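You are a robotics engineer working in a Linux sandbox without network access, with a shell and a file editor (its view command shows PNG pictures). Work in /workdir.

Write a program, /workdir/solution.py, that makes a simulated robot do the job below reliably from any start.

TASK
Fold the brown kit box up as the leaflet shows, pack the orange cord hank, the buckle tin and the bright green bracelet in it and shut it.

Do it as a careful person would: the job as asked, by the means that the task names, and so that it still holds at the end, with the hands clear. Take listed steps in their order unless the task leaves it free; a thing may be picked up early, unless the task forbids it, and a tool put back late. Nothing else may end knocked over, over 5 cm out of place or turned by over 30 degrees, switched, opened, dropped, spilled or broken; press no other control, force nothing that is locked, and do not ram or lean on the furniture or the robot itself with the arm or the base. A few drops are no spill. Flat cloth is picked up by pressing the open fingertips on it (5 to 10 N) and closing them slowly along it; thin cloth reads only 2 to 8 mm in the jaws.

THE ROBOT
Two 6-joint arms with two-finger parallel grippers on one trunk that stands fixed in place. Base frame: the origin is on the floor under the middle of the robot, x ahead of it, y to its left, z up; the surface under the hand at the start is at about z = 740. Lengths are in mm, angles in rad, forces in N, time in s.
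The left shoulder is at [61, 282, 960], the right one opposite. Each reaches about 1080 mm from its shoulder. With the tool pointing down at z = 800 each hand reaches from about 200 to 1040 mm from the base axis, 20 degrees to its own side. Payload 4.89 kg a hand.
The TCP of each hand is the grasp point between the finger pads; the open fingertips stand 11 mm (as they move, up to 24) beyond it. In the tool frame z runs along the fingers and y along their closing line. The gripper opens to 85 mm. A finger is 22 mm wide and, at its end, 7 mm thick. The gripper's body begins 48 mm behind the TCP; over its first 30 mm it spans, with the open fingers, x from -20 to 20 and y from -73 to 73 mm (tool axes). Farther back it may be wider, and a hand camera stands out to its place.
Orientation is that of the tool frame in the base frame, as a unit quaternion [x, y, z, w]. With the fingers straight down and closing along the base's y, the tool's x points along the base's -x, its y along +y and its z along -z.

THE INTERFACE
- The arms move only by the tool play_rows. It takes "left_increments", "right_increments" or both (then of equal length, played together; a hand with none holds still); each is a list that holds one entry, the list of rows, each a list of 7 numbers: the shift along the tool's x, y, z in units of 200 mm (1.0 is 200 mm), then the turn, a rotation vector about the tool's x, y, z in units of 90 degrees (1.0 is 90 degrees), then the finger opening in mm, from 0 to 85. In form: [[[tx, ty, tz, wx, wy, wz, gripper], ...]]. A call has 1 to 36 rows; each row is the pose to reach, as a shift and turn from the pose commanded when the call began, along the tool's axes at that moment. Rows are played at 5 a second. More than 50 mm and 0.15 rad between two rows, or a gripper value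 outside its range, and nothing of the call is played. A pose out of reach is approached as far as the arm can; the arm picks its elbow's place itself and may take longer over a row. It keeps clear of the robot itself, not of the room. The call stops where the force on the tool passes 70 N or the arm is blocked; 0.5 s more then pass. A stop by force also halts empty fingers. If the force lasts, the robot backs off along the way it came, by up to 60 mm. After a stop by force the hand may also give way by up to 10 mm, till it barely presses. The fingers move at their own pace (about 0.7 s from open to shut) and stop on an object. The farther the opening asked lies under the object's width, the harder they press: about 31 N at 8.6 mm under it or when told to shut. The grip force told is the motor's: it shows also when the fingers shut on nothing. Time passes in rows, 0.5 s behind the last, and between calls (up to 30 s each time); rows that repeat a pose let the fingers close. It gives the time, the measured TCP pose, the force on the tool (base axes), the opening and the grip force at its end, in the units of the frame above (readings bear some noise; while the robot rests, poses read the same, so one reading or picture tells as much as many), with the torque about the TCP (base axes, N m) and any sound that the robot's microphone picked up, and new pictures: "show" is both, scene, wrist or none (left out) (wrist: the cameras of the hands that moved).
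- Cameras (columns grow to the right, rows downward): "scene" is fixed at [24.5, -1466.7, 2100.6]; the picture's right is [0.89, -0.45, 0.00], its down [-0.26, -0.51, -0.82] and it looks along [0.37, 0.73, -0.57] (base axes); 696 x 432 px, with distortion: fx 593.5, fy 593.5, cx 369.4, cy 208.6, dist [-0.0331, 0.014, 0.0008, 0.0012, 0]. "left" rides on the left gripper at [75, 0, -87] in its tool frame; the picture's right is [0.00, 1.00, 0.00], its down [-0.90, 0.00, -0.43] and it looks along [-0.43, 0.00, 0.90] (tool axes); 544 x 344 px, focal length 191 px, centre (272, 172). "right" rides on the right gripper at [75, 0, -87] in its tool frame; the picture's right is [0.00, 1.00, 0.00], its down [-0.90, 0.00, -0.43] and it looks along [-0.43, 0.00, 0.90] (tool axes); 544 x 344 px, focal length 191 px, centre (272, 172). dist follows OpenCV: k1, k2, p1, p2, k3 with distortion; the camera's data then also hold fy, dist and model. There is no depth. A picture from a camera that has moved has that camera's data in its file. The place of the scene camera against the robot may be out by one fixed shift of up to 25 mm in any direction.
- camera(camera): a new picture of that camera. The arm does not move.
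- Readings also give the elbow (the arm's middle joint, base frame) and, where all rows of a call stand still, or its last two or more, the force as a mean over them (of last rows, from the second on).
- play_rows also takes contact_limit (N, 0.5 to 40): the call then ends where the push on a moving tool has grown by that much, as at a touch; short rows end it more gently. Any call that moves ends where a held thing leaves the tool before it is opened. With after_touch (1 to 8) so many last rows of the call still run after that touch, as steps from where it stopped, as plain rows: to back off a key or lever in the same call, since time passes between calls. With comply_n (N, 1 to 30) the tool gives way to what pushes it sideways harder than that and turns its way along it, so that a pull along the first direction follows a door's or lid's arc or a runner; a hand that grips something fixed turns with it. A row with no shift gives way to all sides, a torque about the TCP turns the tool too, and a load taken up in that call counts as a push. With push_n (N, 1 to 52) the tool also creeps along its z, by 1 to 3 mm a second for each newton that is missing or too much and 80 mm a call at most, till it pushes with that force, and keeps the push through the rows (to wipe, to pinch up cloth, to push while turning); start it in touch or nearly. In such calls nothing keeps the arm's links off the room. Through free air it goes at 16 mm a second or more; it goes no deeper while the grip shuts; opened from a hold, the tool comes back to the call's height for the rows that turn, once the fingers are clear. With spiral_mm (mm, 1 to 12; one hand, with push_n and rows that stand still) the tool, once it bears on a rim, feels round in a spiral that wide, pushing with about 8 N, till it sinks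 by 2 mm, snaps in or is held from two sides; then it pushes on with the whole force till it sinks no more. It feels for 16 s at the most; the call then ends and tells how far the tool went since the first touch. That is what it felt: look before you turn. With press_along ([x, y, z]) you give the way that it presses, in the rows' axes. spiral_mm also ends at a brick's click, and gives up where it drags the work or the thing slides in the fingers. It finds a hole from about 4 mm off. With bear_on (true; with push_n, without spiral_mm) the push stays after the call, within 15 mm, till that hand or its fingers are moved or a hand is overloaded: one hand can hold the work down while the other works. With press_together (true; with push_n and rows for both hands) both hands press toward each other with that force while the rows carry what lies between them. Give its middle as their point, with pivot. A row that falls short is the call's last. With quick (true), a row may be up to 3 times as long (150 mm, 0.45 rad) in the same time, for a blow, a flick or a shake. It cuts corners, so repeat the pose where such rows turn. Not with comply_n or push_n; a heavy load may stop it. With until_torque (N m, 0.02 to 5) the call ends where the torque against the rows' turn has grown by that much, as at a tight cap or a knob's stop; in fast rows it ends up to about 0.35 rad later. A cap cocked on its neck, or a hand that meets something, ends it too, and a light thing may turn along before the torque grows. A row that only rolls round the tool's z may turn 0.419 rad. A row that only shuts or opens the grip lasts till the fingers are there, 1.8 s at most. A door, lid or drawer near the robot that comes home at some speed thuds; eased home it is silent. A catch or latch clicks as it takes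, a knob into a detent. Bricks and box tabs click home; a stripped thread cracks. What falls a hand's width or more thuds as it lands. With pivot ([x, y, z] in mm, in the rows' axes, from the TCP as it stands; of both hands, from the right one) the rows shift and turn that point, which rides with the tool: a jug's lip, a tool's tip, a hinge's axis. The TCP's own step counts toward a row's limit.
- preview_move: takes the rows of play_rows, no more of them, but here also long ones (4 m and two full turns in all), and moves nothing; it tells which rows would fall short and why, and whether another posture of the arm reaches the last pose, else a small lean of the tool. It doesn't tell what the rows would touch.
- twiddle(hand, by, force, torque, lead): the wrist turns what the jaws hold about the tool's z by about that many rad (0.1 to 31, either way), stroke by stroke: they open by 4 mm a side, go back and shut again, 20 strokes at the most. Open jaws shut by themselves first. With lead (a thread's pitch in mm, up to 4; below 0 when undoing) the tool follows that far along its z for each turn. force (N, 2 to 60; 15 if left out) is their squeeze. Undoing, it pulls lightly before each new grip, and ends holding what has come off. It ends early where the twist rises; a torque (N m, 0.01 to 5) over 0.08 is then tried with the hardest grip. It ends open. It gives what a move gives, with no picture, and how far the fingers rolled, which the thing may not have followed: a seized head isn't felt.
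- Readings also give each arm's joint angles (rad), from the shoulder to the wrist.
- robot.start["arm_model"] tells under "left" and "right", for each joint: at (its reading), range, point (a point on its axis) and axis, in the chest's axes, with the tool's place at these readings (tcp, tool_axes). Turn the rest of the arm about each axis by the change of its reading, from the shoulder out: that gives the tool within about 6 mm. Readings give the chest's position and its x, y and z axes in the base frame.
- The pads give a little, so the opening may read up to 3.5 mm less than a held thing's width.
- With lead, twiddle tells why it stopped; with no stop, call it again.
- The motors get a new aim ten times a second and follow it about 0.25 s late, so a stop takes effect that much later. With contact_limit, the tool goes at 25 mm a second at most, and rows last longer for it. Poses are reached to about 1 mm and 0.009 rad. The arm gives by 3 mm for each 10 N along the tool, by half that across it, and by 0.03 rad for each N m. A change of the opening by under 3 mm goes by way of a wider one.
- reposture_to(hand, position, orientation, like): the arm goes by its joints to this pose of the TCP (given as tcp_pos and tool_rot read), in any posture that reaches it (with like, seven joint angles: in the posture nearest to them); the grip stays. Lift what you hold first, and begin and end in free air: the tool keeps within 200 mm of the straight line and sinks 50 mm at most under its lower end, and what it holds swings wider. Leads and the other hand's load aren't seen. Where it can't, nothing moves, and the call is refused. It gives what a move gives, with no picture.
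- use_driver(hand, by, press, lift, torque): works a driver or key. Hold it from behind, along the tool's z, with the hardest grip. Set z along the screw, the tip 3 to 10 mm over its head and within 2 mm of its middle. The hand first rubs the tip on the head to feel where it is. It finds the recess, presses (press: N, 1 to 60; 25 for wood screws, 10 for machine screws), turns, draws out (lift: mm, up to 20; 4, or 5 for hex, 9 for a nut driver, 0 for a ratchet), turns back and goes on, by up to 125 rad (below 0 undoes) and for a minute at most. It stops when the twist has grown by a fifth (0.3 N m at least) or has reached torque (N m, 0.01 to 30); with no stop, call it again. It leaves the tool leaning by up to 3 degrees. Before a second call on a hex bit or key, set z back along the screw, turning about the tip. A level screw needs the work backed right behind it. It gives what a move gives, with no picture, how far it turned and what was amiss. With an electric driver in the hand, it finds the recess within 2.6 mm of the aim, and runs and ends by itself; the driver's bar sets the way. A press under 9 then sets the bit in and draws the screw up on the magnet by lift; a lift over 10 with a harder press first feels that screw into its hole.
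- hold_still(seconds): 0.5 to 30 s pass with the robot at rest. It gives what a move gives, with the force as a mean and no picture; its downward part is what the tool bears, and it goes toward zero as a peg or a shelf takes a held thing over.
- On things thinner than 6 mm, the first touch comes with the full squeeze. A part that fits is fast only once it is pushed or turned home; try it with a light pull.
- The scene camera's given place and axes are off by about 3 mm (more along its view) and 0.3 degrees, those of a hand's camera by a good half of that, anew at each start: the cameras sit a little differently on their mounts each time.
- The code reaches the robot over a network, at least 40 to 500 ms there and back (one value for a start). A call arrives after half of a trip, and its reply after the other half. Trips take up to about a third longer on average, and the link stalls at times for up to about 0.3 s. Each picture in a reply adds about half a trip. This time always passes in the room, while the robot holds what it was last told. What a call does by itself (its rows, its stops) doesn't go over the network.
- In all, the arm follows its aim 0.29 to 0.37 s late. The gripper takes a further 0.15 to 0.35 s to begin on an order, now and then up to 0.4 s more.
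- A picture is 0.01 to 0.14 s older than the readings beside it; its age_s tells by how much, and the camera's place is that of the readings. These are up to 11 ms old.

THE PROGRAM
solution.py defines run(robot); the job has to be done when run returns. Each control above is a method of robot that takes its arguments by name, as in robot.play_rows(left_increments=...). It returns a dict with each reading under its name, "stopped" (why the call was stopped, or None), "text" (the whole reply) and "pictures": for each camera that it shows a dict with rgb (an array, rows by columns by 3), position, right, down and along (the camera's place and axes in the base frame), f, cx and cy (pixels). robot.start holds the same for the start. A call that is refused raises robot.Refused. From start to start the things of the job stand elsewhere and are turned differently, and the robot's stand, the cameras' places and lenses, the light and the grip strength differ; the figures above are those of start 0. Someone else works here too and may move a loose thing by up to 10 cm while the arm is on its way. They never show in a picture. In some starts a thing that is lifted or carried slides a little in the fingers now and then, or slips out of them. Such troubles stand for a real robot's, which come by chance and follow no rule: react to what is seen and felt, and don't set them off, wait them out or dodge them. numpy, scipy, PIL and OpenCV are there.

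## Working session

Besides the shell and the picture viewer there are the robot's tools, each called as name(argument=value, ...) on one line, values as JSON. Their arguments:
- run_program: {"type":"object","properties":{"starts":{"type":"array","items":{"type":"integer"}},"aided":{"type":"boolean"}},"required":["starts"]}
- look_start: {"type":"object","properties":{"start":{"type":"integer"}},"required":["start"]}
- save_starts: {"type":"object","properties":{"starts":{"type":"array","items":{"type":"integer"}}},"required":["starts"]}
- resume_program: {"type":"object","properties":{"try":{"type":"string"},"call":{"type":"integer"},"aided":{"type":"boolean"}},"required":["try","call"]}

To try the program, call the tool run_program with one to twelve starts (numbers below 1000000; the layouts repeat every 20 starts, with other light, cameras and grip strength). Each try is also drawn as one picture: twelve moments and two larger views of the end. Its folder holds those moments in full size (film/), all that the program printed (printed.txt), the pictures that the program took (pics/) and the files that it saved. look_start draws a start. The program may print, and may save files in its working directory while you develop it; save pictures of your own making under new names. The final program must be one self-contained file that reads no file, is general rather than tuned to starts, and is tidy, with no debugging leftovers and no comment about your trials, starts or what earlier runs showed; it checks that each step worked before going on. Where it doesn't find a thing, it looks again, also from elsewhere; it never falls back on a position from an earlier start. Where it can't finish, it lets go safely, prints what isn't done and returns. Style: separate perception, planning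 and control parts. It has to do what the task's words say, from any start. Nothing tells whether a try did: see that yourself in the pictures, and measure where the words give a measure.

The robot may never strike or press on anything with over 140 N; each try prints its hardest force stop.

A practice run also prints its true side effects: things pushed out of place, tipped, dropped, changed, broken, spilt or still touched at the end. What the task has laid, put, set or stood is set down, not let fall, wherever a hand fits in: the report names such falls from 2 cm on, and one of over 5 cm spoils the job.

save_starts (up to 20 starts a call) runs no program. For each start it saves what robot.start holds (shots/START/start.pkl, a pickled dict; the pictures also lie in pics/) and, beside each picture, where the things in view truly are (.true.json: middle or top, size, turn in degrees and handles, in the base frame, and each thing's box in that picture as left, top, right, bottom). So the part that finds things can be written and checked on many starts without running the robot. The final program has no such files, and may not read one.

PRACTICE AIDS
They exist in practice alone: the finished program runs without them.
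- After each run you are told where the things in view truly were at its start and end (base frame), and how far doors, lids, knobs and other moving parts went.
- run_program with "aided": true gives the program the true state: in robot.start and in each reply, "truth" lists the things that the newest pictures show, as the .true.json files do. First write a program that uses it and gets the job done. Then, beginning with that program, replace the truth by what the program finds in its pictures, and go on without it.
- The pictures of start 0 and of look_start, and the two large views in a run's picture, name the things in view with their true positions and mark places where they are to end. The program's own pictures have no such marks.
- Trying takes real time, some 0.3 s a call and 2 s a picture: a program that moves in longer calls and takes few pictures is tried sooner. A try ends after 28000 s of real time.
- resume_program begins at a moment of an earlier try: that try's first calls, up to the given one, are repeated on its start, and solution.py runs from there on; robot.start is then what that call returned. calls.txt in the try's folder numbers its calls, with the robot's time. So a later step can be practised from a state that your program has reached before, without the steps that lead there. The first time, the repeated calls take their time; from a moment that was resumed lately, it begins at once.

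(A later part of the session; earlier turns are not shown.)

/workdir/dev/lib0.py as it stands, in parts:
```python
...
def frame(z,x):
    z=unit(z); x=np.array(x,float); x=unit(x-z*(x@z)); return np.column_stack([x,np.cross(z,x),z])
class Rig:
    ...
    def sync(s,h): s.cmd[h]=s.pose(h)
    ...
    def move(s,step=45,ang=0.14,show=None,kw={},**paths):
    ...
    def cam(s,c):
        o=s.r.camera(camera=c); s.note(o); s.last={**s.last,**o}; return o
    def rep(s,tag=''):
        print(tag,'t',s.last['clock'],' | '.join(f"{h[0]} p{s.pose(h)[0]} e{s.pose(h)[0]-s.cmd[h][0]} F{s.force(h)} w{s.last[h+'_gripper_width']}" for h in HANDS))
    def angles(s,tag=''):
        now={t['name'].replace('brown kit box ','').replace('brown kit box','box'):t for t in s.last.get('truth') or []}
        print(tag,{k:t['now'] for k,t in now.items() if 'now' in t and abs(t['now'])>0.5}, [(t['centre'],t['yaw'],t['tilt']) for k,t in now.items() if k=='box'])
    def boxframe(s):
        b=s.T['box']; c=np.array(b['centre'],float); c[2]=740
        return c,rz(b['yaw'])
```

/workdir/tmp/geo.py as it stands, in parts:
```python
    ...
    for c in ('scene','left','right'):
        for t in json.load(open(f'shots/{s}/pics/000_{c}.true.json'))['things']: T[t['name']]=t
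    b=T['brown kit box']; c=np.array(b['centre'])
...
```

```bash
cd /workdir; d=$(ls -d runs/* | tail -1); grep -v -E '^(left_|right_|chest|clock)' $d/printed.txt | head -50
```

```text
above t 3.0 l p[676.5 116.8 863.8] e[ 1.2 -0.5 -0.2] F[ 0.1 -0.2 -0.6] w0.0 | r p[840.8  -3.1 861.4] e[-0.7  2.7  0.8] F[-0.3  0.4  0.8] w0.0
low t 4.8 l p[676.1 117.2 773.9] e[ 0.8 -0.1 -0.1] F[-0.1  0.2  0.4] w0.0 | r p[841.3  -4.3 774.2] e[-0.2  1.5 -0.4] F[ 0.  -0.6  0.1] w0.0
bear t 6.9 l p[675.5 117.4 774.6] e[0.2 0.1 0.6] F[0.4 0.2 0.7] w0.0 | r p[844.5   2.7 768.7] e[0. 0. 0.] F[-3.3 -5.5 17.5] w0.0
table t 8.3 l p[677.8 116.6 764.1] e[-0.5 -0.2  0.8] F[-0.7  0.2 -0.2] w0.0 | r p[844.6   2.7 768.7] e[0.1 0.  0. ] F[-3.8 -5.9 18.5] w0.0
pushed t 10.0 l p[687.3 115.3 763.9] e[-1.3  0.3  0.6] F[-4.8  0.9  3.6] w0.0 | r p[844.7   2.9 768.7] e[0.2 0.2 0. ] F[-3.3 -5.4 19.1] w0.0
arc10 t 13.0 l p[689.7 115.  771.9] e[0.4 0.2 1. ] F[-0.3 -0.9  0.3] w0.0 | r p[844.7   3.7 768.6] e[ 0.2  1.  -0.1] F[-1.9 -6.6 18.7] w0.0
held {'left side': 0.9} [([824.0, 55.0, 741.0], -10.0, 0)]
off t 15.2 l p[674.5 116.7 771.7] e[ 0.  -0.8  0.8] F[0.5 0.7 0.3] w0.0 | r p[844.7   3.8 768.6] e[ 0.2  1.1 -0.1] F[-1.5 -7.5 18.9] w0.0
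free {'left side': 0.9} [([824.0, 55.0, 741.0], -10.0, 0)]
table t 16.9 l p[679.2 115.9 763.7] e[ 0.9 -0.9  0.4] F[-0.6  1.1  3. ] w0.0 | r p[844.7   3.9 768.6] e[ 0.2  1.2 -0.1] F[-1.6 -7.4 18. ] w0.0
pushed t 18.5 l p[688.  114.9 763.9] e[-0.6 -0.1  0.6] F[-5.6  1.1  5.9] w0.0 | r p[844.7   4.  768.6] e[ 0.2  1.3 -0.1] F[-0.5 -6.1 18. ] w0.0
arc20 t 20.6 l p[691.  113.9 778.6] e[-0.2 -0.6  0.3] F[ 0.4 -0.1  0.4] w0.0 | r p[844.9   4.2 768.6] e[ 0.4  1.5 -0.1] F[-0.4 -4.2 18.5] w0.0
held {} [([824.0, 55.0, 741.0], -10.0, 0)]
off t 21.9 l p[676.6 117.4 778.7] e[0.2 0.3 0.4] F[ 0.2  0.2 -0.4] w0.0 | r p[844.9   4.2 768.6] e[ 0.4  1.5 -0.1] F[-0.6 -4.9 18.8] w0.0
free {} [([824.0, 55.0, 741.0], -10.0, 0)]
table t 23.6 l p[678.7 116.4 764. ] e[ 0.4 -0.4  0.7] F[-1.2  0.8  1.8] w0.0 | r p[845.2   4.1 768.6] e[ 0.7  1.4 -0.1] F[-0.6 -4.5 19.2] w0.0
pushed t 25.2 l p[688.1 114.7 764. ] e[-0.5 -0.3  0.7] F[-2.1  1.3  2.6] w0.0 | r p[845.2   4.1 768.6] e[ 0.7  1.4 -0.1] F[ 0.7 -5.2 19.6] w0.0
arc35 t 27.3 l p[696.4 114.1 788.4] e[-0.   0.5 -0.1] F[ 0.6  0.1 -0.3] w0.0 | r p[845.3   4.3 768.6] e[ 0.8  1.6 -0.1] F[ 0.5 -3.9 19. ] w0.0
held {} [([825.0, 56.0, 741.0], -10.0, 0)]
off t 28.6 l p[681.7 116.3 788.4] e[ 0.   0.1 -0.1] F[ 0.9 -0.9 -0.5] w0.0 | r p[845.3   4.3 768.6] e[ 0.8  1.6 -0.1] F[-0.9 -4.9 19. ] w0.0
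free {} [([825.0, 56.0, 741.0], -10.0, 0)]
push t 32.8 l p[700.3 115.3 777.4] e[-4.5  3.2 -1.6] F[-15.   10.2  -0.2] w0.0 | r p[848.1   4.3 768.3] e[ 3.6  1.6 -0.4] F[ 7.8 -5.6 19.5] w0.0
held {'left side': 13.7} [([832.0, 54.0, 741.0], -12.0, 0)]
off t 34.2 l p[680.3 116.7 778.8] e[ 0.1  0.3 -0.2] F[ 0.3  0.3 -0.2] w0.0 | r p[847.6   4.6 768.3] e[ 3.1  1.9 -0.4] F[ 5.7 -3.9 20.6] w0.0
free {} [([832.0, 55.0, 741.0], -12.0, 0)]
push t 37.1 l p[714.6 110.5 784.1] e[-0.1  0.1  0.1] F[0.  0.3 1. ] w0.0 | r p[847.3   4.5 768.7] e[2.8 1.8 0. ] F[ 5.  -4.2 20.6] w0.0
held {} [([832.0, 55.0, 741.0], -12.0, 0)]
off t 38.6 l p[679.7 115.6 784.5] e[-0.5 -0.8  0.5] F[ 0.7 -0.3  0.3] w0.0 | r p[847.2   4.6 768.7] e[2.7 1.9 0. ] F[ 5.2 -3.3 21.3] w0.0
free {} [([832.0, 55.0, 741.0], -12.0, 0)]
push t 42.1 l p[723.8 108.  789.1] e[-0.7 -0.6  0.1] F[-0.8 -0.1  1.6] w0.0 | r p[847.1   4.6 768.7] e[2.6 1.9 0. ] F[ 5.5 -3.2 21.8] w0.0
held {} [([832.0, 55.0, 741.0], -12.0, 0)]
off t 43.7 l p[679.5 116.6 788.9] e[-0.7  0.2 -0.1] F[-0.1  0.4 -0.7] w0.0 | r p[847.1   4.7 768.7] e[2.6 2.  0. ] F[ 3.8 -3.7 21.2] w0.0
free {} [([832.0, 55.0, 741.0], -12.0, 0)]
push t 47.6 l p[731.7 107.1 794. ] e[ 0.3 -0.3  0. ] F[ 0.  -0.2  0.1] w0.0 | r p[847.    4.7 768.7] e[2.5 2.  0. ] F[ 4.4 -3.4 20.7] w0.0
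held {} [([831.0, 55.0, 741.0], -12.0, 0)]
off t 49.3 l p[681.1 116.4 794. ] e[ 0.9 -0.   0. ] F[-0.3  0.   0.5] w0.0 | r p[847.    4.8 768.7] e[2.5 2.1 0. ] F[ 4.7 -3.8 21.1] w0.0
free {} [([831.0, 55.0, 741.0], -12.0, 0)]
push t 52.4 l p[749.4 104.  794.9] e[ 0.2 -0.3  0.9] F[0.2 0.3 0.3] w0.0 | r p[846.9   4.8 768.7] e[2.4 2.1 0. ] F[ 4.  -3.2 20.3] w0.0
held {} [([831.0, 55.0, 741.0], -12.0, 0)]
off t 54.6 l p[679.5 114.9 803.9] e[-0.7 -1.5 -0.1] F[0.2 0.1 0.3] w0.0 | r p[846.9   4.9 768.7] e[2.4 2.2 0. ] F[ 4.5 -2.6 20.3] w0.0
free {} [([831.0, 55.0, 741.0], -12.0, 0)]
push t 58.3 l p[759.3 102.2 790. ] e[ 0.3 -0.3  1. ] F[-0.2 -0.2  0.6] w0.0 | r p[846.8   4.9 768.7] e[2.3 2.2 0. ] F[ 4.  -2.6 21.9] w0.0
held {} [([831.0, 55.0, 741.0], -12.0, 0)]
off t 60.6 l p[681.2 116.3 805.2] e[ 1.  -0.1  1.2] F[0.1 0.6 0. ] w0.0 | r p[846.9   4.9 768.4] e[ 2.4  2.2 -0.3] F[ 3.9 -3.7 20.6] w0.0
free {} [([831.0, 55.0, 741.0], -12.0, 0)]
push t 64.5 l p[768.9 101.1 786.3] e[0.  0.3 0.3] F[-0.6 -0.7 -0.3] w0.0 | r p[846.9   4.9 768.4] e[ 2.4  2.2 -0.3] F[ 3.6 -3.3 20.8] w0.0
held {} [([831.0, 55.0, 741.0], -12.0, 0)]
off t 66.9 l p[680.8 116.8 805.5] e[0.6 0.4 1.5] F[-0.5  0.   0.5] w0.0 | r p[846.8   4.9 768.4] e[ 2.3  2.2 -0.3] F[ 2.5 -2.4 21.8] w0.0
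free {} [([831.0, 55.0, 741.0], -12.0, 0)]
push t 71.2 l p[776.5  99.5 778.9] e[-0.2  0.1 -0.1] F[0.1 0.4 0.4] w0.0 | r p[846.8   5.  768.4] e[ 2.3  2.3 -0.3] F[ 3.5 -2.9 20.7] w0.0
```

View /workdir/runs/004_start0/film.png

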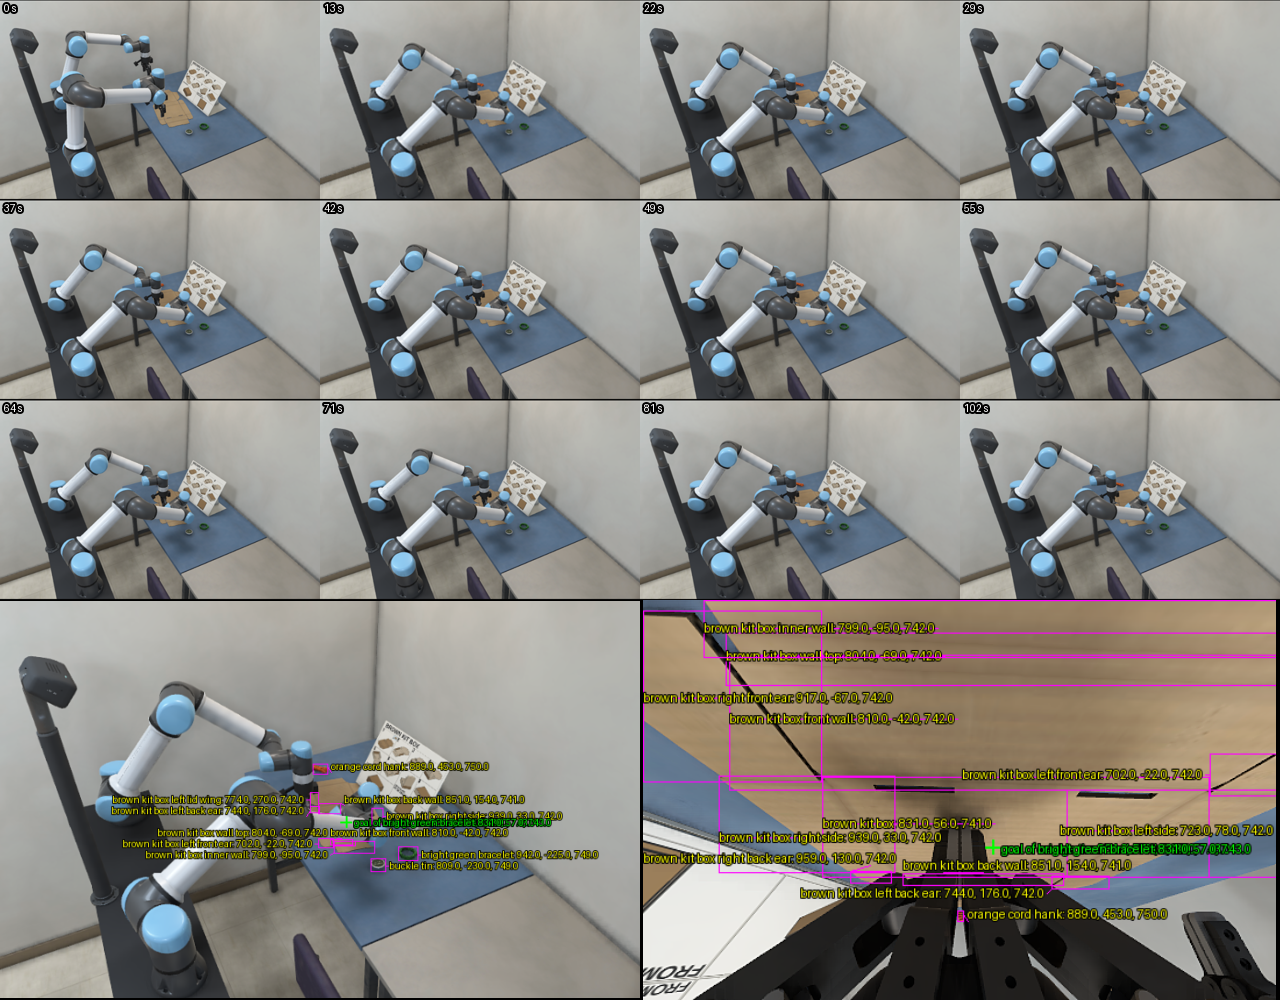

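```bash
cd /workdir; ls runs/004_start0/pics | grep png | head -24 | tr '\n' ' '; cat > dev/mont.py <<'E'
import sys,cv2,glob,numpy as np,os
# usage: mont.py out cols scale files...
out,cols,sc=sys.argv[1],int(sys.argv[2]),float(sys.argv[3]); ims=[]
for f in sys.argv[4:]:
    im=cv2.resize(cv2.imread(f),(int(544*sc),int(344*sc)),interpolation=cv2.INTER_CUBIC if sc>1 else cv2.INTER_AREA)
    cv2.putText(im,os.path.basename(f)[:-4],(4,16),0,0.5,(0,0,255),1); ims.append(im)
while len(ims)%cols: ims.append(np.zeros_like(ims[0]))
cv2.imwrite(out,np.vstack([np.hstack(ims[i:i+cols]) for i in range(0,len(ims),cols)]))
E
python3 dev/mont.py tmp/a.png 2 1.5 $(ls runs/004_start0/pics/*left.png | sed -n '2p;4p;8p;9p')
```

```text
000_left.png 000_right.png 000_scene.png 009_left.png 010_left.png 010_scene.png 015_left.png 016_left.png 016_scene.png 021_left.png 022_left.png 022_scene.png 024_left.png 024_scene.png 025_left.png 025_scene.png 026_left.png 026_scene.png 027_left.png 027_scene.png 028_left.png 028_scene.png 029_left.png 029_scene.png 
```

View /workdir/tmp/a.png

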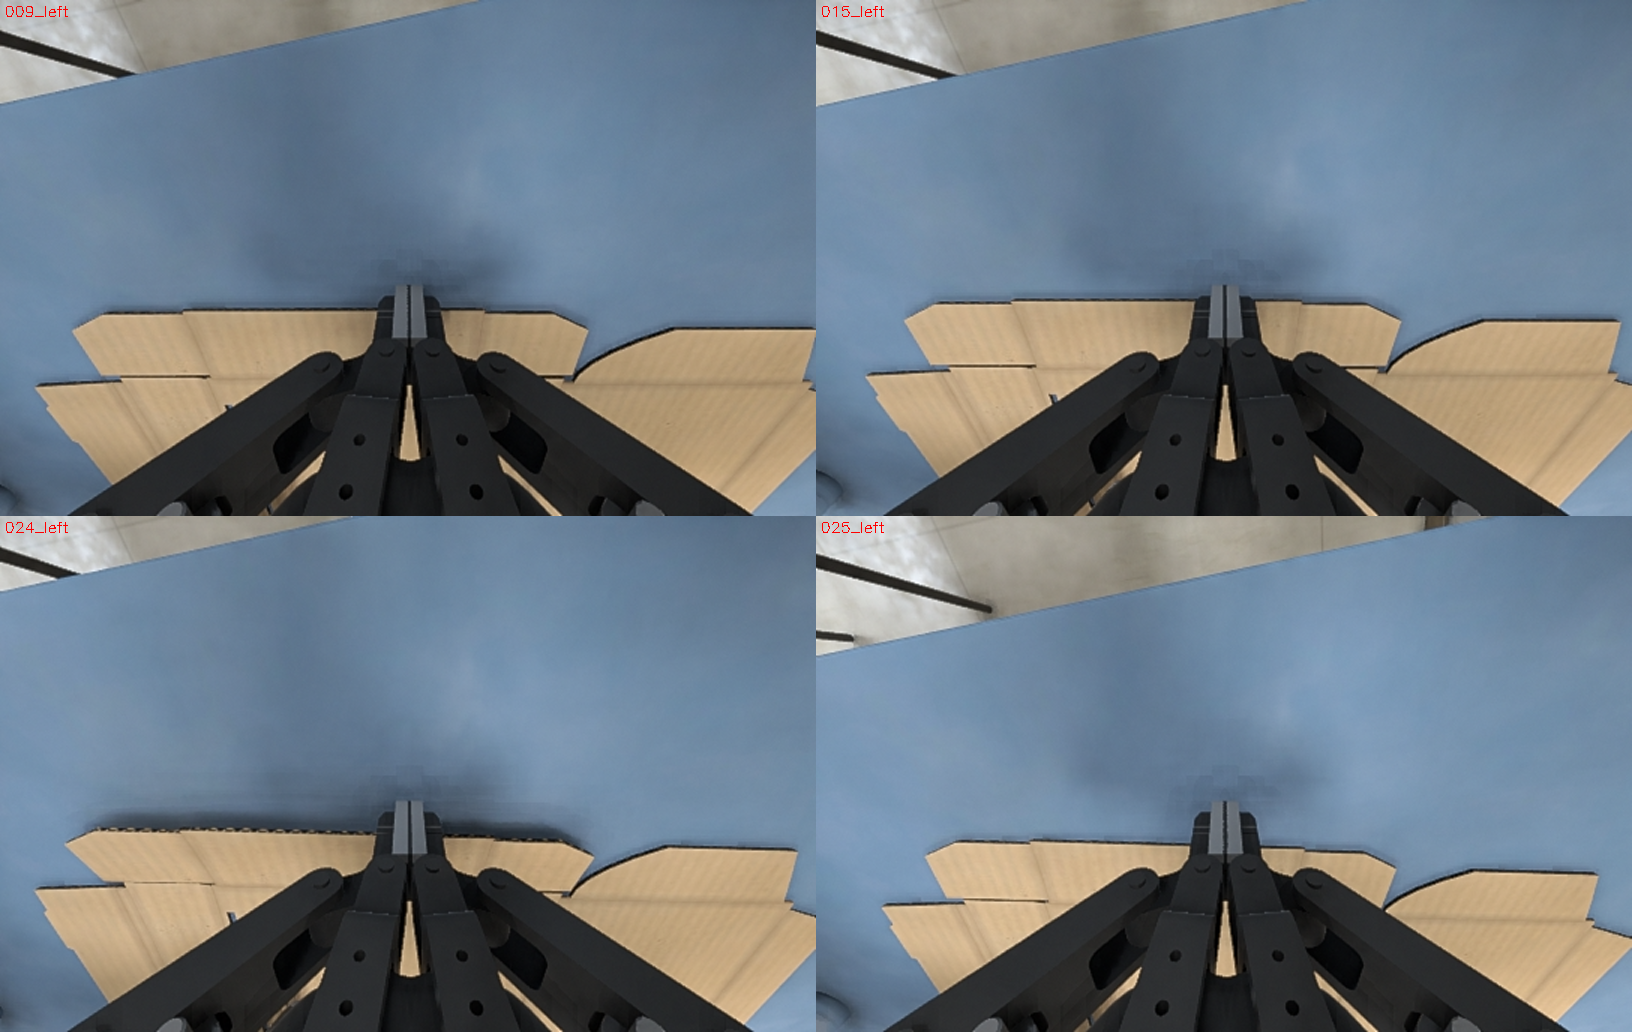

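```bash
cd /workdir; cat > dev/e3.py <<'E'
def run(robot):
    g=Rig(robot); c,B=g.boxframe()
    W=lambda u,v,z: c+B@np.array([u,v,z],float)
    D=lambda u,v,z: B@np.array([u,v,z],float)
    down=frame([0,0,-1],D(-1,0,0))
    RH=frame(D(0,0,-1),D(1,0,0)) if 0 else down
    def tip(p,R,l=24): return p-R[:,2]*l
    g.move(right=[(tip(W(45,0,60),RH,11),RH,85)],left=[((520,250,900),down,0)]); g.rep('above')
    g.move(right=[(tip(W(45,0,10),RH,11),RH,85)],step=20); g.rep('low')
    g.move(right=[(None,None,85)]*6,kw=dict(push_n=15)); g.rep('press')
    g.move(right=[(g.cmd['right'][0]+D(-70,0,0),None)],step=10,kw=dict(push_n=15),show='both'); g.rep('drag'); g.angles()
    g.move(right=[(g.cmd['right'][0]+D(0,0,10),None)]); g.rep('up')
    g.cam('left'); g.angles()
    c,B=g.boxframe()
    RH=frame(D(-0.4,0,-1),D(1,0,0))
    g.move(right=[(tip(W(40,0,60),down,11),down,85)])
    o=robot.reposture_to(hand='right',position=tip(W(40,0,60),RH,11).tolist(),orientation=Rot.from_matrix(RH).as_quat().tolist()); g.last=o; g.sync('right'); print(o['right_joint angles'])
    g.move(right=[(tip(W(40,0,10),RH,11),RH,85)],step=20); g.rep('low')
    g.move(right=[(None,None,85)]*6,kw=dict(push_n=20,bear_on=True,press_along=(RH.T@[0,0,-1]).tolist())); g.rep('bear')
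    # left finger, leaning 45 deg, its upper tip edge follows radius 33 about the hinge
    RL=frame(D(1,0,-1),D(-1,0,0)); 
    def L(a,r=33):
        t=np.radians(a); n=np.array([np.sin(t),0,np.cos(t)])
        e=np.array([-86.5,0,1.5])+r*np.array([-np.cos(t),0,np.sin(t)])-1.5*n
        R=RL
        corner=-11*R[:,0] if a<135 else 11*R[:,0]
        return (W(*e)-corner-24*R[:,2],R,0)
    def away(): return (W(-220,0,60),RL,0)
    g.move(left=[(W(-220,0,100),RL,0),(W(-200,0,-10),RL,0),L(-15)]); g.rep('under')
    for a in (10,20,30,45,60,75,90,105,120,135,150,165):
        g.move(left=[L(x) for x in np.arange(-10,a+1,5)],show='wrist'); g.angles('held %d'%a)
        o=robot.hold_still(seconds=1.5); print('   F',o['left_wrist_force'],o.get('left_mean force'))
        g.move(left=[L(x) for x in np.arange(a,-11,-5)],show='wrist'); g.angles('free')
    robot.hold_still(seconds=30); g.cam('left'); g.angles('after 30 s')
E
cat dev/lib0.py dev/e3.py > solution.py
```

```text
(no output)
```

run_program(starts=[9], aided=true)

```text
start 9: the program ran to its end; ended at 208 s after 49 calls; force stops 0; side effects: kit box is still touched; picture: runs/005_start9/film.png
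truly, at the start (base frame, mm): brown kit box middle [739.0, 11.0, 741.0], turned -2.0 degrees; orange cord hank middle [923.0, 377.0, 750.0], turned -96.0 degrees; brown kit box inside top [739.0, 13.0, 743.0], turned -2.0 degrees; buckle tin middle [711.0, -232.0, 749.0], turned 122.0 degrees; bright green bracelet middle [937.0, -300.0, 749.0], turned 91.0 degrees; brown kit box inner wall middle [734.0, -142.0, 741.0], turned to 0.0 degrees (shut 90.0, open 0.0); brown kit box wall top middle [734.0, -116.0, 741.0], turned to -0.0 degrees (shut 90.0, open 0.0); brown kit box left back ear middle [633.0, 115.0, 741.0], turned to 0.0 degrees (shut 90.0, open 0.0); brown kit box left front ear middle [625.0, -87.0, 741.0], turned to -0.0 degrees (shut 90.0, open 0.0); brown kit box front wall middle [735.0, -89.0, 741.0], turned to -0.0 degrees (shut 90.0, open 0.0); brown kit box left lid wing middle [647.0, 213.0, 741.0], turned to 0.0 degrees (shut 90.0, open 0.0); brown kit box left side middle [629.0, 15.0, 741.0], turned to 0.0 degrees (shut 90.0, open 0.0); brown kit box lid middle [746.0, 206.0, 741.0], turned to 0.0 degrees (shut 90.0, open 0.0); brown kit box back wall middle [743.0, 111.0, 741.0], turned to -0.0 degrees (shut 90.0, open 0.0); brown kit box right front ear middle [845.0, -95.0, 741.0], turned to -0.0 degrees (shut 90.0, open 0.0); brown kit box lid flap middle [750.0, 297.0, 741.0], turned to 0.0 degrees (shut 90.0, open 0.0)
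truly, at the end (base frame, mm): brown kit box middle [679.0, 16.0, 741.0], turned -5.0 degrees; orange cord hank middle [923.0, 377.0, 750.0], turned -96.0 degrees; brown kit box inside top [679.0, 17.0, 743.0], turned -5.0 degrees; buckle tin middle [711.0, -232.0, 749.0], turned 122.0 degrees; bright green bracelet middle [937.0, -300.0, 749.0], turned 91.0 degrees; brown kit box left side middle [593.0, 22.0, 765.0], turned to 89.9 degrees (shut 90.0, open 0.0); brown kit box right side middle [789.0, 7.0, 742.0], turned to 1.2 degrees (shut 90.0, open 0.0); brown kit box left front ear middle [571.0, -75.0, 765.0], turned to -29.6 degrees (shut 90.0, open 0.0); brown kit box left back ear middle [587.0, 119.0, 765.0], turned to -29.7 degrees (shut 90.0, open 0.0); brown kit box front wall middle [671.0, -84.0, 742.0], turned to 0.1 degrees (shut 90.0, open 0.0); brown kit box back wall middle [687.0, 116.0, 741.0], turned to 0.1 degrees (shut 90.0, open 0.0); brown kit box right back ear middle [797.0, 106.0, 742.0], turned to 0.1 degrees (shut 90.0, open 0.0); brown kit box right front ear middle [781.0, -95.0, 742.0], turned to 0.2 degrees (shut 90.0, open 0.0); brown kit box wall top middle [669.0, -111.0, 742.0], turned to -0.0 degrees (shut 90.0, open 0.0); brown kit box inner wall middle [667.0, -138.0, 742.0], turned to -0.0 degrees (shut 90.0, open 0.0); brown kit box lid middle [695.0, 210.0, 742.0], turned to -0.1 degrees (shut 90.0, open 0.0)
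truly, parts that move: brown kit box inner wall turns from 90 (shut) to 0 (open) degrees: 0 at the start, 0 to 0 on the way, -0 at the end; brown kit box wall top turns from 90 (shut) to 0 (open) degrees: -0 at the start, -0 to -0 on the way, -0 at the end; brown kit box left back ear turns from 90 (shut) to 0 (open) degrees: 0 at the start, -62.1 to 0.4 on the way, -29.7 at the end; brown kit box left front ear turns from 90 (shut) to 0 (open) degrees: -0 at the start, -62.2 to 0.3 on the way, -29.6 at the end; brown kit box front wall turns from 90 (shut) to 0 (open) degrees: -0 at the start, -0 to 0.4 on the way, 0.1 at the end; brown kit box left lid wing turns from 90 (shut) to 0 (open) degrees: 0 at the start, 0 to 0 on the way, 0 at the end; brown kit box left side turns from 90 (shut) to 0 (open) degrees: 0 at the start, 0 to 155.9 on the way, 89.9 at the end; brown kit box lid turns from 90 (shut) to 0 (open) degrees: 0 at the start, -0.1 to 0 on the way, -0.1 at the end
  F [-1.2, -0.3, -3.9] [-1.44, 1.05, -3.54]
free {'left side': 8.4, 'right side': 1.4} [([678.0, 15.0, 741.0], -4.0, 0)]
held 30 {'left side': 26.0, 'right side': 1.7, 'back wall': 0.6} [([679.0, 16.0, 744.0], -5.0, 2)]
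   F [-1.4, -0.4, -4.6] [-2.02, -0.86, -3.49]
free {'left side': 11.6, 'right side': 1.4} [([679.0, 16.0, 741.0], -5.0, 0)]
held 45 {'left side': 39.6, 'right side': 1.4} [([679.0, 16.0, 742.0], -5.0, 1)]
   F [-1.6, -1.3, -3.9] [-2.15, -1.33, -3.4]
free {'left side': 19.9, 'right side': 1.4} [([679.0, 16.0, 741.0], -5.0, 0)]
held 60 {'left side': 54.4, 'right side': 1.4} [([679.0, 16.0, 741.0], -5.0, 0)]
   F [-2.8, 0.6, -3.1] [-4.1, 0.3, -2.97]
free {'left side': 28.3, 'right side': 1.4} [([679.0, 16.0, 741.0], -5.0, 0)]
held 75 {'left side': 69.7, 'right side': 1.4} [([679.0, 16.0, 741.0], -5.0, 0)]
   F [-5.1, 0.1, -2.0] [-4.15, 0.0, -1.83]
free {'left side': 37.2, 'right side': 1.4} [([679.0, 16.0, 741.0], -5.0, 0)]
held 90 {'left side': 84.9, 'right side': 1.4} [([679.0, 16.0, 741.0], -5.0, 0)]
   F [-4.4, -0.3, -0.5] [-4.32, -0.04, 0.31]
free {'left side': 46.4, 'right side': 1.4} [([679.0, 16.0, 741.0], -5.0, 0)]
held 105 {'left side': 100.3, 'right side': 1.4} [([679.0, 16.0, 741.0], -5.0, 0)]
   F [-3.6, -0.5, 1.4] [-3.54, 0.51, 2.07]
free {'left side': 55.8, 'right side': 1.4} [([679.0, 16.0, 741.0], -5.0, 0)]
held 120 {'left side': 114.9, 'right side': 1.3} [([679.0, 16.0, 741.0], -5.0, 0)]
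   F [-2.9, 0.5, 2.3] [-3.52, 0.48, 1.83]
free {'left side': 65.0, 'right side': 1.3} [([679.0, 16.0, 741.0], -5.0, 0)]
held 135 {'left side': 134.0, 'right side': 1.3} [([679.0, 16.0, 741.0], -5.0, 0)]
   F [-2.2, -0.2, 0.3] [-2.12, -0.24, 0.83]
free {'left side': 76.1, 'right side': 1.3} [([679.0, 16.0, 741.0], -5.0, 0)]
held 150 {'left side': 140.8, 'right side': 1.3, 'left front ear': -11.6, 'left back ear': -11.5} [([679.0, 16.0, 741.0], -5.0, 0)]
   F [-9.4, 3.7, 5.9] [-9.35, 3.31, 6.1]
free {'left side': 82.8, 'right side': 1.3, 'left back ear': -4.3, 'left front ear': -4.3} [([679.0, 16.0, 741.0], -4.0, 0)]
held 165 {'left side': 147.1, 'right side': 1.3, 'left front ear': -27.6, 'left back ear': -27.6} [([679.0, 16.0, 741.0], -4.0, 0)]
   F [-6.4, 0.9, 9.0] [-7.57, 1.99, 11.87]
free {'left side': 89.9, 'right side': 1.3, 'left back ear': -29.7, 'left front ear': -29.6} [([679.0, 16.0, 741.0], -4.0, 0)]
after 30 s {'left side': 89.9, 'right side': 1.2, 'left front ear': -29.6, 'left back ear': -29.7} [([679.0, 16.0, 741.0], -5.0, 0)]
```

```bash
cd /workdir; d=$(ls -d runs/* | tail -1); grep -v -E '^(left_|right_|chest|clock)' $d/printed.txt | head -22
```

```text
above t 3.4 l p[521.5 248.3 899.3] e[ 1.5 -1.7 -0.7] F[-0.6  0.3  0.2] w0.1 | r p[783.7  11.4 811.7] e[-0.3  2.   0.7] F[-0.1 -0.3  0.3] w85.3
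low t 5.8 l p[521.5 248.4 899.2] e[ 1.5 -1.6 -0.8] F[ 0.8  0.1 -0.1] w0.1 | r p[783.7   9.9 762.1] e[-0.3  0.5  1.1] F[-0.4  0.   0.2] w85.3
press t 8.0 l p[521.1 248.3 899.5] e[ 1.1 -1.7 -0.5] F[ 0.1 -0.2 -0.4] w0.1 | r p[783.3  10.9 753.2] e[0. 0. 0.] F[-5.7 -1.8 15.6] w85.6
drag t 10.4 l p[521.3 248.3 899.4] e[ 1.3 -1.7 -0.6] F[-0.4  0.6  0.5] w0.1 | r p[716.6  13.  750.3] e[0. 0. 0.] F[ 6.   0.3 14.1] w88.1
 {} [([678.0, 15.0, 741.0], -4.0, 0)]
up t 12.0 l p[521.5 248.3 899.3] e[ 1.5 -1.7 -0.7] F[ 0.1 -0.2 -0.3] w0.1 | r p[712.7  12.8 753.2] e[-3.9 -0.2 -7.1] F[-0.7  0.1  1.1] w86.0
 {} [([676.0, 15.0, 741.0], -5.0, 0)]
  stopped: stopped in row 1 (right hand): the held thing left the tool; the commanded pose is now the measured one
[0.356, 1.08, 0.0, 0.724, 1.459, 1.407, -2.726]
low t 19.8 l p[521.5 248.4 899.3] e[ 1.5 -1.6 -0.7] F[-1.3  0.4 -0.1] w0.1 | r p[719.2  11.8 760.7] e[-0.7  0.6  0.5] F[-0.5  0.4  0.3] w85.4
bear t 22.0 l p[521.  248.3 899.6] e[ 1.  -1.7 -0.4] F[-0.2  0.  -1. ] w0.1 | r p[719.7  12.1 756.4] e[0. 0. 0.] F[-7.9 -1.9 21.3] w85.6
under t 25.2 l p[533.   25.9 740.9] e[-0.8 -1.5  0.2] F[-5.1  0.2  0.1] w0.1 | r p[720.3  12.2 756.2] e[ 0.6  0.1 -0.2] F[-2.9  0.3 19.5] w85.6
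held 10 {'left side': 14.2, 'right side': 1.3} [([677.0, 16.0, 743.0], -5.0, 1)]
   F [-1.8, 0.5, -3.5] [-1.51, 0.19, -3.58]
free {'left side': 8.0, 'right side': 1.3} [([678.0, 16.0, 741.0], -5.0, 0)]
held 20 {'left side': 16.9, 'right side': 2.4, 'back wall': 0.8} [([678.0, 15.0, 745.0], -4.0, 2)]
   F [-1.2, -0.3, -3.9] [-1.44, 1.05, -3.54]
free {'left side': 8.4, 'right side': 1.4} [([678.0, 15.0, 741.0], -4.0, 0)]
held 30 {'left side': 26.0, 'right side': 1.7, 'back wall': 0.6} [([679.0, 16.0, 744.0], -5.0, 2)]
   F [-1.4, -0.4, -4.6] [-2.02, -0.86, -3.49]
free {'left side': 11.6, 'right side': 1.4} [([679.0, 16.0, 741.0], -5.0, 0)]
held 45 {'left side': 39.6, 'right side': 1.4} [([679.0, 16.0, 742.0], -5.0, 1)]
```

```bash
cd /workdir; cat > dev/tmpl.py <<'E'
import json,pickle,numpy as np,cv2
S=3; us=np.arange(-150,150,1/S); vs=np.arange(-195,320,1/S)
V,U=np.meshgrid(vs,us)
stack=[]
for s in range(20):
    d=pickle.load(open(f'shots/{s}/start.pkl','rb'))
    T={}
    for c in ('scene','left','right'):
        for t in json.load(open(f'shots/{s}/pics/000_{c}.true.json'))['things']: T[t['name']]=t
    c=np.array(T['brown kit box']['centre'])
    if 'brown kit box lid flap' not in T: continue
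    v=np.array(T['brown kit box lid flap']['centre'])-c; a=np.arctan2(v[1],v[0])-np.pi/2
    for cam in ('left','right'):
        p=d['pictures'][cam]
        for sg in (1,-1):
            P=np.stack([c[0]+np.cos(a)*U*sg-np.sin(a)*V,c[1]+np.sin(a)*U*sg+np.cos(a)*V,U*0+742.8],-1)-p['position']
            z=P@p['along']; x=p['cx']+p['f']*(P@p['right'])/z; y=p['cy']+p['f']*(P@p['down'])/z
            im=cv2.remap(p['rgb'],x.astype('f4')-.5,y.astype('f4')-.5,cv2.INTER_CUBIC).astype('f4')
            im[im.max(-1)<75]=np.nan
            im[(y>200)]=np.nan
            stack.append(im.astype('f2'))
out=np.zeros(U.shape+(3,),'f4')
for i in range(0,U.shape[0],50): out[i:i+50]=np.nanmedian(np.array([s[i:i+50] for s in stack],'f4'),0)
im=np.nan_to_num(out)[:,:,::-1].astype('u1').copy()
for v in range(-180,320,20): cv2.line(im,(int((v+195)*S),0),(int((v+195)*S),12),(255,255,255)); cv2.putText(im,str(v),(int((v+195)*S)-12,26),0,.4,(255,255,255))
for u in range(-140,150,20): cv2.line(im,(0,int((u+150)*S)),(12,int((u+150)*S)),(255,255,255)); cv2.putText(im,str(u),(14,int((u+150)*S)+4),0,.4,(255,255,255))
cv2.imwrite('tmp/a.png',im)
m=(out[...,0]-out[...,2])>0
cs,_=cv2.findContours(m.astype('u1'),cv2.RETR_EXTERNAL,cv2.CHAIN_APPROX_NONE); cc=max(cs,key=len)
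print([(round(float(us[q[1]]),1),round(float(vs[q[0]]),1)) for q in cv2.approxPolyDP(cc,2.0,True)[:,0] if us[q[1]]>-1])
E
python3 dev/tmpl.py 2>&1 | grep -v -i warn
```

```text
[(19.3, -175.3), (23.0, -174.3), (24.3, -175.3), (30.7, -176.0), (32.7, -177.3), (39.0, -177.3), (45.0, -178.7), (60.3, -178.3), (67.0, -176.0), (78.3, -175.3), (80.0, -174.0), (81.7, -169.3), (83.0, -152.0), (82.3, -148.7), (83.7, -139.3), (83.0, -135.3), (84.7, -128.0), (87.7, -127.3), (91.0, -132.3), (93.7, -133.0), (118.0, -133.0), (122.7, -131.0), (128.0, -119.3), (129.7, -117.7), (128.7, -117.3), (130.3, -116.0), (129.7, -115.7), (131.3, -111.3), (131.7, -106.3), (131.3, -77.3), (133.0, -71.7), (132.7, -17.7), (133.7, 13.7), (133.7, 71.7), (132.7, 73.0), (131.7, 80.3), (132.0, 103.7), (131.0, 109.3), (124.7, 122.7), (119.7, 127.7), (92.7, 128.7), (88.0, 125.0), (86.0, 125.7), (85.0, 127.3), (85.7, 129.7), (93.7, 133.3), (105.3, 145.0), (114.3, 158.0), (120.0, 169.0), (121.7, 175.7), (121.3, 179.7), (122.0, 179.3), (121.0, 180.7), (121.7, 197.3), (120.7, 202.0), (121.3, 209.3), (120.3, 219.0), (121.3, 240.0), (120.0, 242.7), (120.3, 245.0), (118.0, 247.3), (88.0, 259.3), (83.3, 263.3), (82.7, 266.7), (77.3, 270.7), (67.3, 303.0), (64.0, 306.7), (39.7, 307.0), (33.3, 305.7), (5.3, 305.3)]
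```

View /workdir/tmp/a.png

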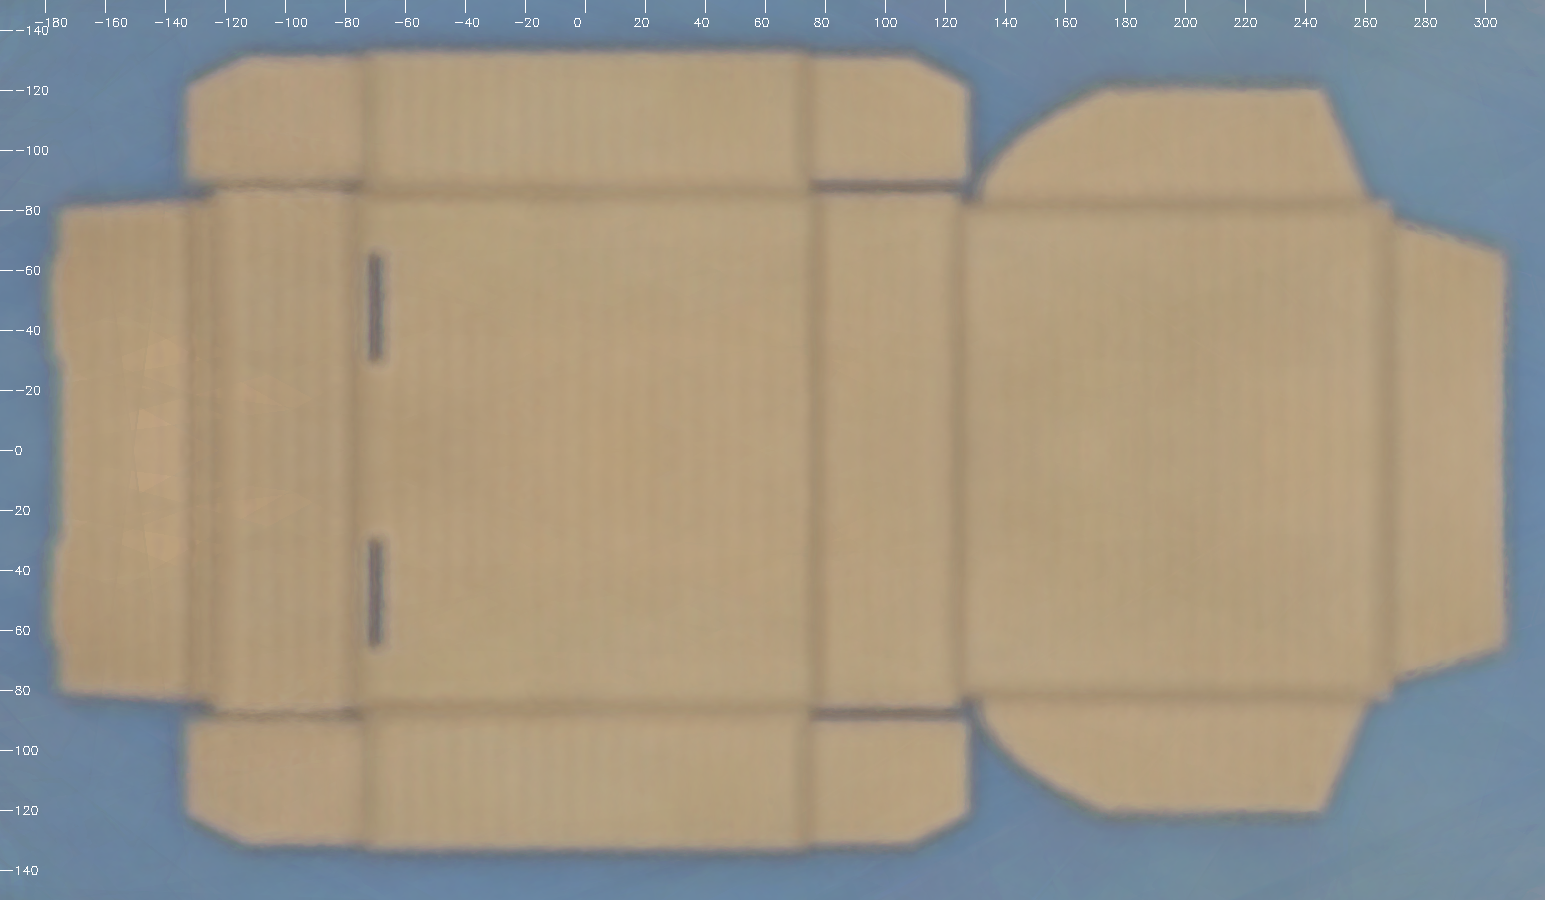

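```bash
cd /workdir; cat > dev/kin.py <<'E'
import numpy as np,pickle
from scipy.spatial.transform import Rotation as Rot
M=pickle.load(open('/workdir/shots/0/start.pkl','rb'))['arm_model']
IDX=[0,1,3,4,5,6]
def fk(h,q):
    m=M[h]; R=np.eye(3); t=np.zeros(3); P=[];A=[]
    for i in IDX:
        p=R@np.array(m['point'][i])+t; a=R@np.array(m['axis'][i]); a/=np.linalg.norm(a); P.append(p);A.append(a)
        Q=Rot.from_rotvec(a*(q[i]-m['at'][i])).as_matrix(); R=Q@R; t=Q@(t-p)+p
    o=np.array([0,0,960.])
    return R@np.array(m['tcp'])+t+o,R@np.array(m['tool_axes']).T,np.array(P)+o,np.array(A)
def ik(h,p,R,q=None):
    q=np.array(M[h]['at'] if q is None else q,float); rg=np.array(M[h]['range'])
    for it in range(200):
        p0,R0,P,A=fk(h,q); e=np.r_[(p-p0)/300,Rot.from_matrix(R@R0.T).as_rotvec()]
        if np.linalg.norm(e)<1e-4: return q,True
        J=np.vstack([np.cross(A,p0-P).T/300,A.T]); d=J.T@np.linalg.solve(J@J.T+1e-3*np.eye(6),e)
        d*=min(1,0.2/np.abs(d).max()); q[IDX]+=d; q=np.clip(q,rg[:,0],rg[:,1])
    return q,False
def frame(z,x):
    z=np.array(z,float); z/=np.linalg.norm(z); x=np.array(x,float); x=x-z*(x@z); x/=np.linalg.norm(x); return np.column_stack([x,np.cross(z,x),z])
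if __name__=='__main__':
    np.set_printoptions(precision=2,suppress=True)
    for lean,az in ((0,0),(15,0),(30,0),(20,180),(35,180),(45,180),(35,-90),(50,-90),(20,90),(35,90)):
        top=np.array([np.sin(np.radians(lean))*np.cos(np.radians(az)),np.sin(np.radians(lean))*np.sin(np.radians(az)),np.cos(np.radians(lean))])
        R=frame(-top,[-1,0,0]); s=''
        for y in (-300,-200,-100,0,100,200):
            q=None
            for x in range(500,1250,10):
                q,ok=ik('right',np.array([x,y,745.])+24*top,R,q)
                if not ok or q[3]<0.25: break
            s+=' y%d:%d'%(y,x-10)
        print('lean',lean,'az',az,s)
E
python3 dev/kin.py
python3 - <<'E'
import pickle,numpy as np,json,cv2
# table extent and leaflet foot from the start pictures
for s in range(20):
    d=pickle.load(open(f'/workdir/shots/{s}/start.pkl','rb')); out=[]
    pts=[]
    for c in ('left','right'):
        p=d['pictures'][c]; im=p['rgb'].astype(int); m=(im[...,2]>im[...,0]+25)&(im[...,2]>70)
        m=cv2.morphologyEx(m.astype('u1'),cv2.MORPH_OPEN,np.ones((5,5),'u1'))
        y,x=np.nonzero(m); r=p['along']+np.outer((x+.5-p['cx'])/p['f'],p['right'])+np.outer((y+.5-p['cy'])/p['f'],p['down'])
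        pts.append(p['position']+r*((740-p['position'][2])/r[:,2])[:,None])
    P=np.vstack(pts); print(s,np.round(np.percentile(P[:,0],[.2,99.8])),np.round(np.percentile(P[:,1],[.05,99.95])))
E
```

```text
lean 0 az 0  y-300:970 y-200:950 y-100:920 y0:870 y100:810 y200:730
lean 15 az 0  y-300:890 y-200:870 y-100:840 y0:800 y100:740 y200:660
lean 30 az 0  y-300:820 y-200:800 y-100:770 y0:720 y100:670 y200:590
lean 20 az 180  y-300:1050 y-200:1030 y-100:1000 y0:960 y100:900 y200:820
lean 35 az 180  y-300:1100 y-200:1080 y-100:1050 y0:1010 y100:950 y200:870
lean 45 az 180  y-300:1120 y-200:1100 y-100:1070 y0:1030 y100:970 y200:890
lean 35 az -90  y-300:970 y-200:970 y-100:960 y0:940 y100:900 y200:840
lean 50 az -90  y-300:970 y-200:970 y-100:970 y0:950 y100:910 y200:860
lean 20 az 90  y-300:950 y-200:920 y-100:880 y0:820 y100:740 y200:630
lean 35 az 90  y-300:930 y-200:890 y-100:840 y0:770 y100:670 y200:530
0 [ 584. 1267.] [-513.  584.]
1 [ 584. 1254.] [-514.  584.]
2 [ 587. 1262.] [-513.  583.]
3 [ 632. 1303.] [-513.  581.]
4 [ 581. 1262.] [-560.  538.]
5 [ 578. 1234.] [-469.  639.]
6 [ 357. 1189.] [-665.  535.]
7 [ 630. 1301.] [-463.  637.]
8 [ 357. 1249.] [-666.  587.]
9 [ 583. 1275.] [-465.  634.]
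10 [ 585. 1268.] [-461.  634.]
11 [ 628. 1300.] [-469.  630.]
12 [ 579. 1259.] [-563.  535.]
13 [ 530. 1469.] [-816.  710.]
14 [ 578. 1252.] [-561.  537.]
15 [ 583. 1245.] [-565.  532.]
16 [ 340. 1248.] [-675.  633.]
17 [ 629. 1311.] [-466.  633.]
18 [ 581. 1247.] [-469.  631.]
19 [ 624. 1246.] [-465.  634.]
```

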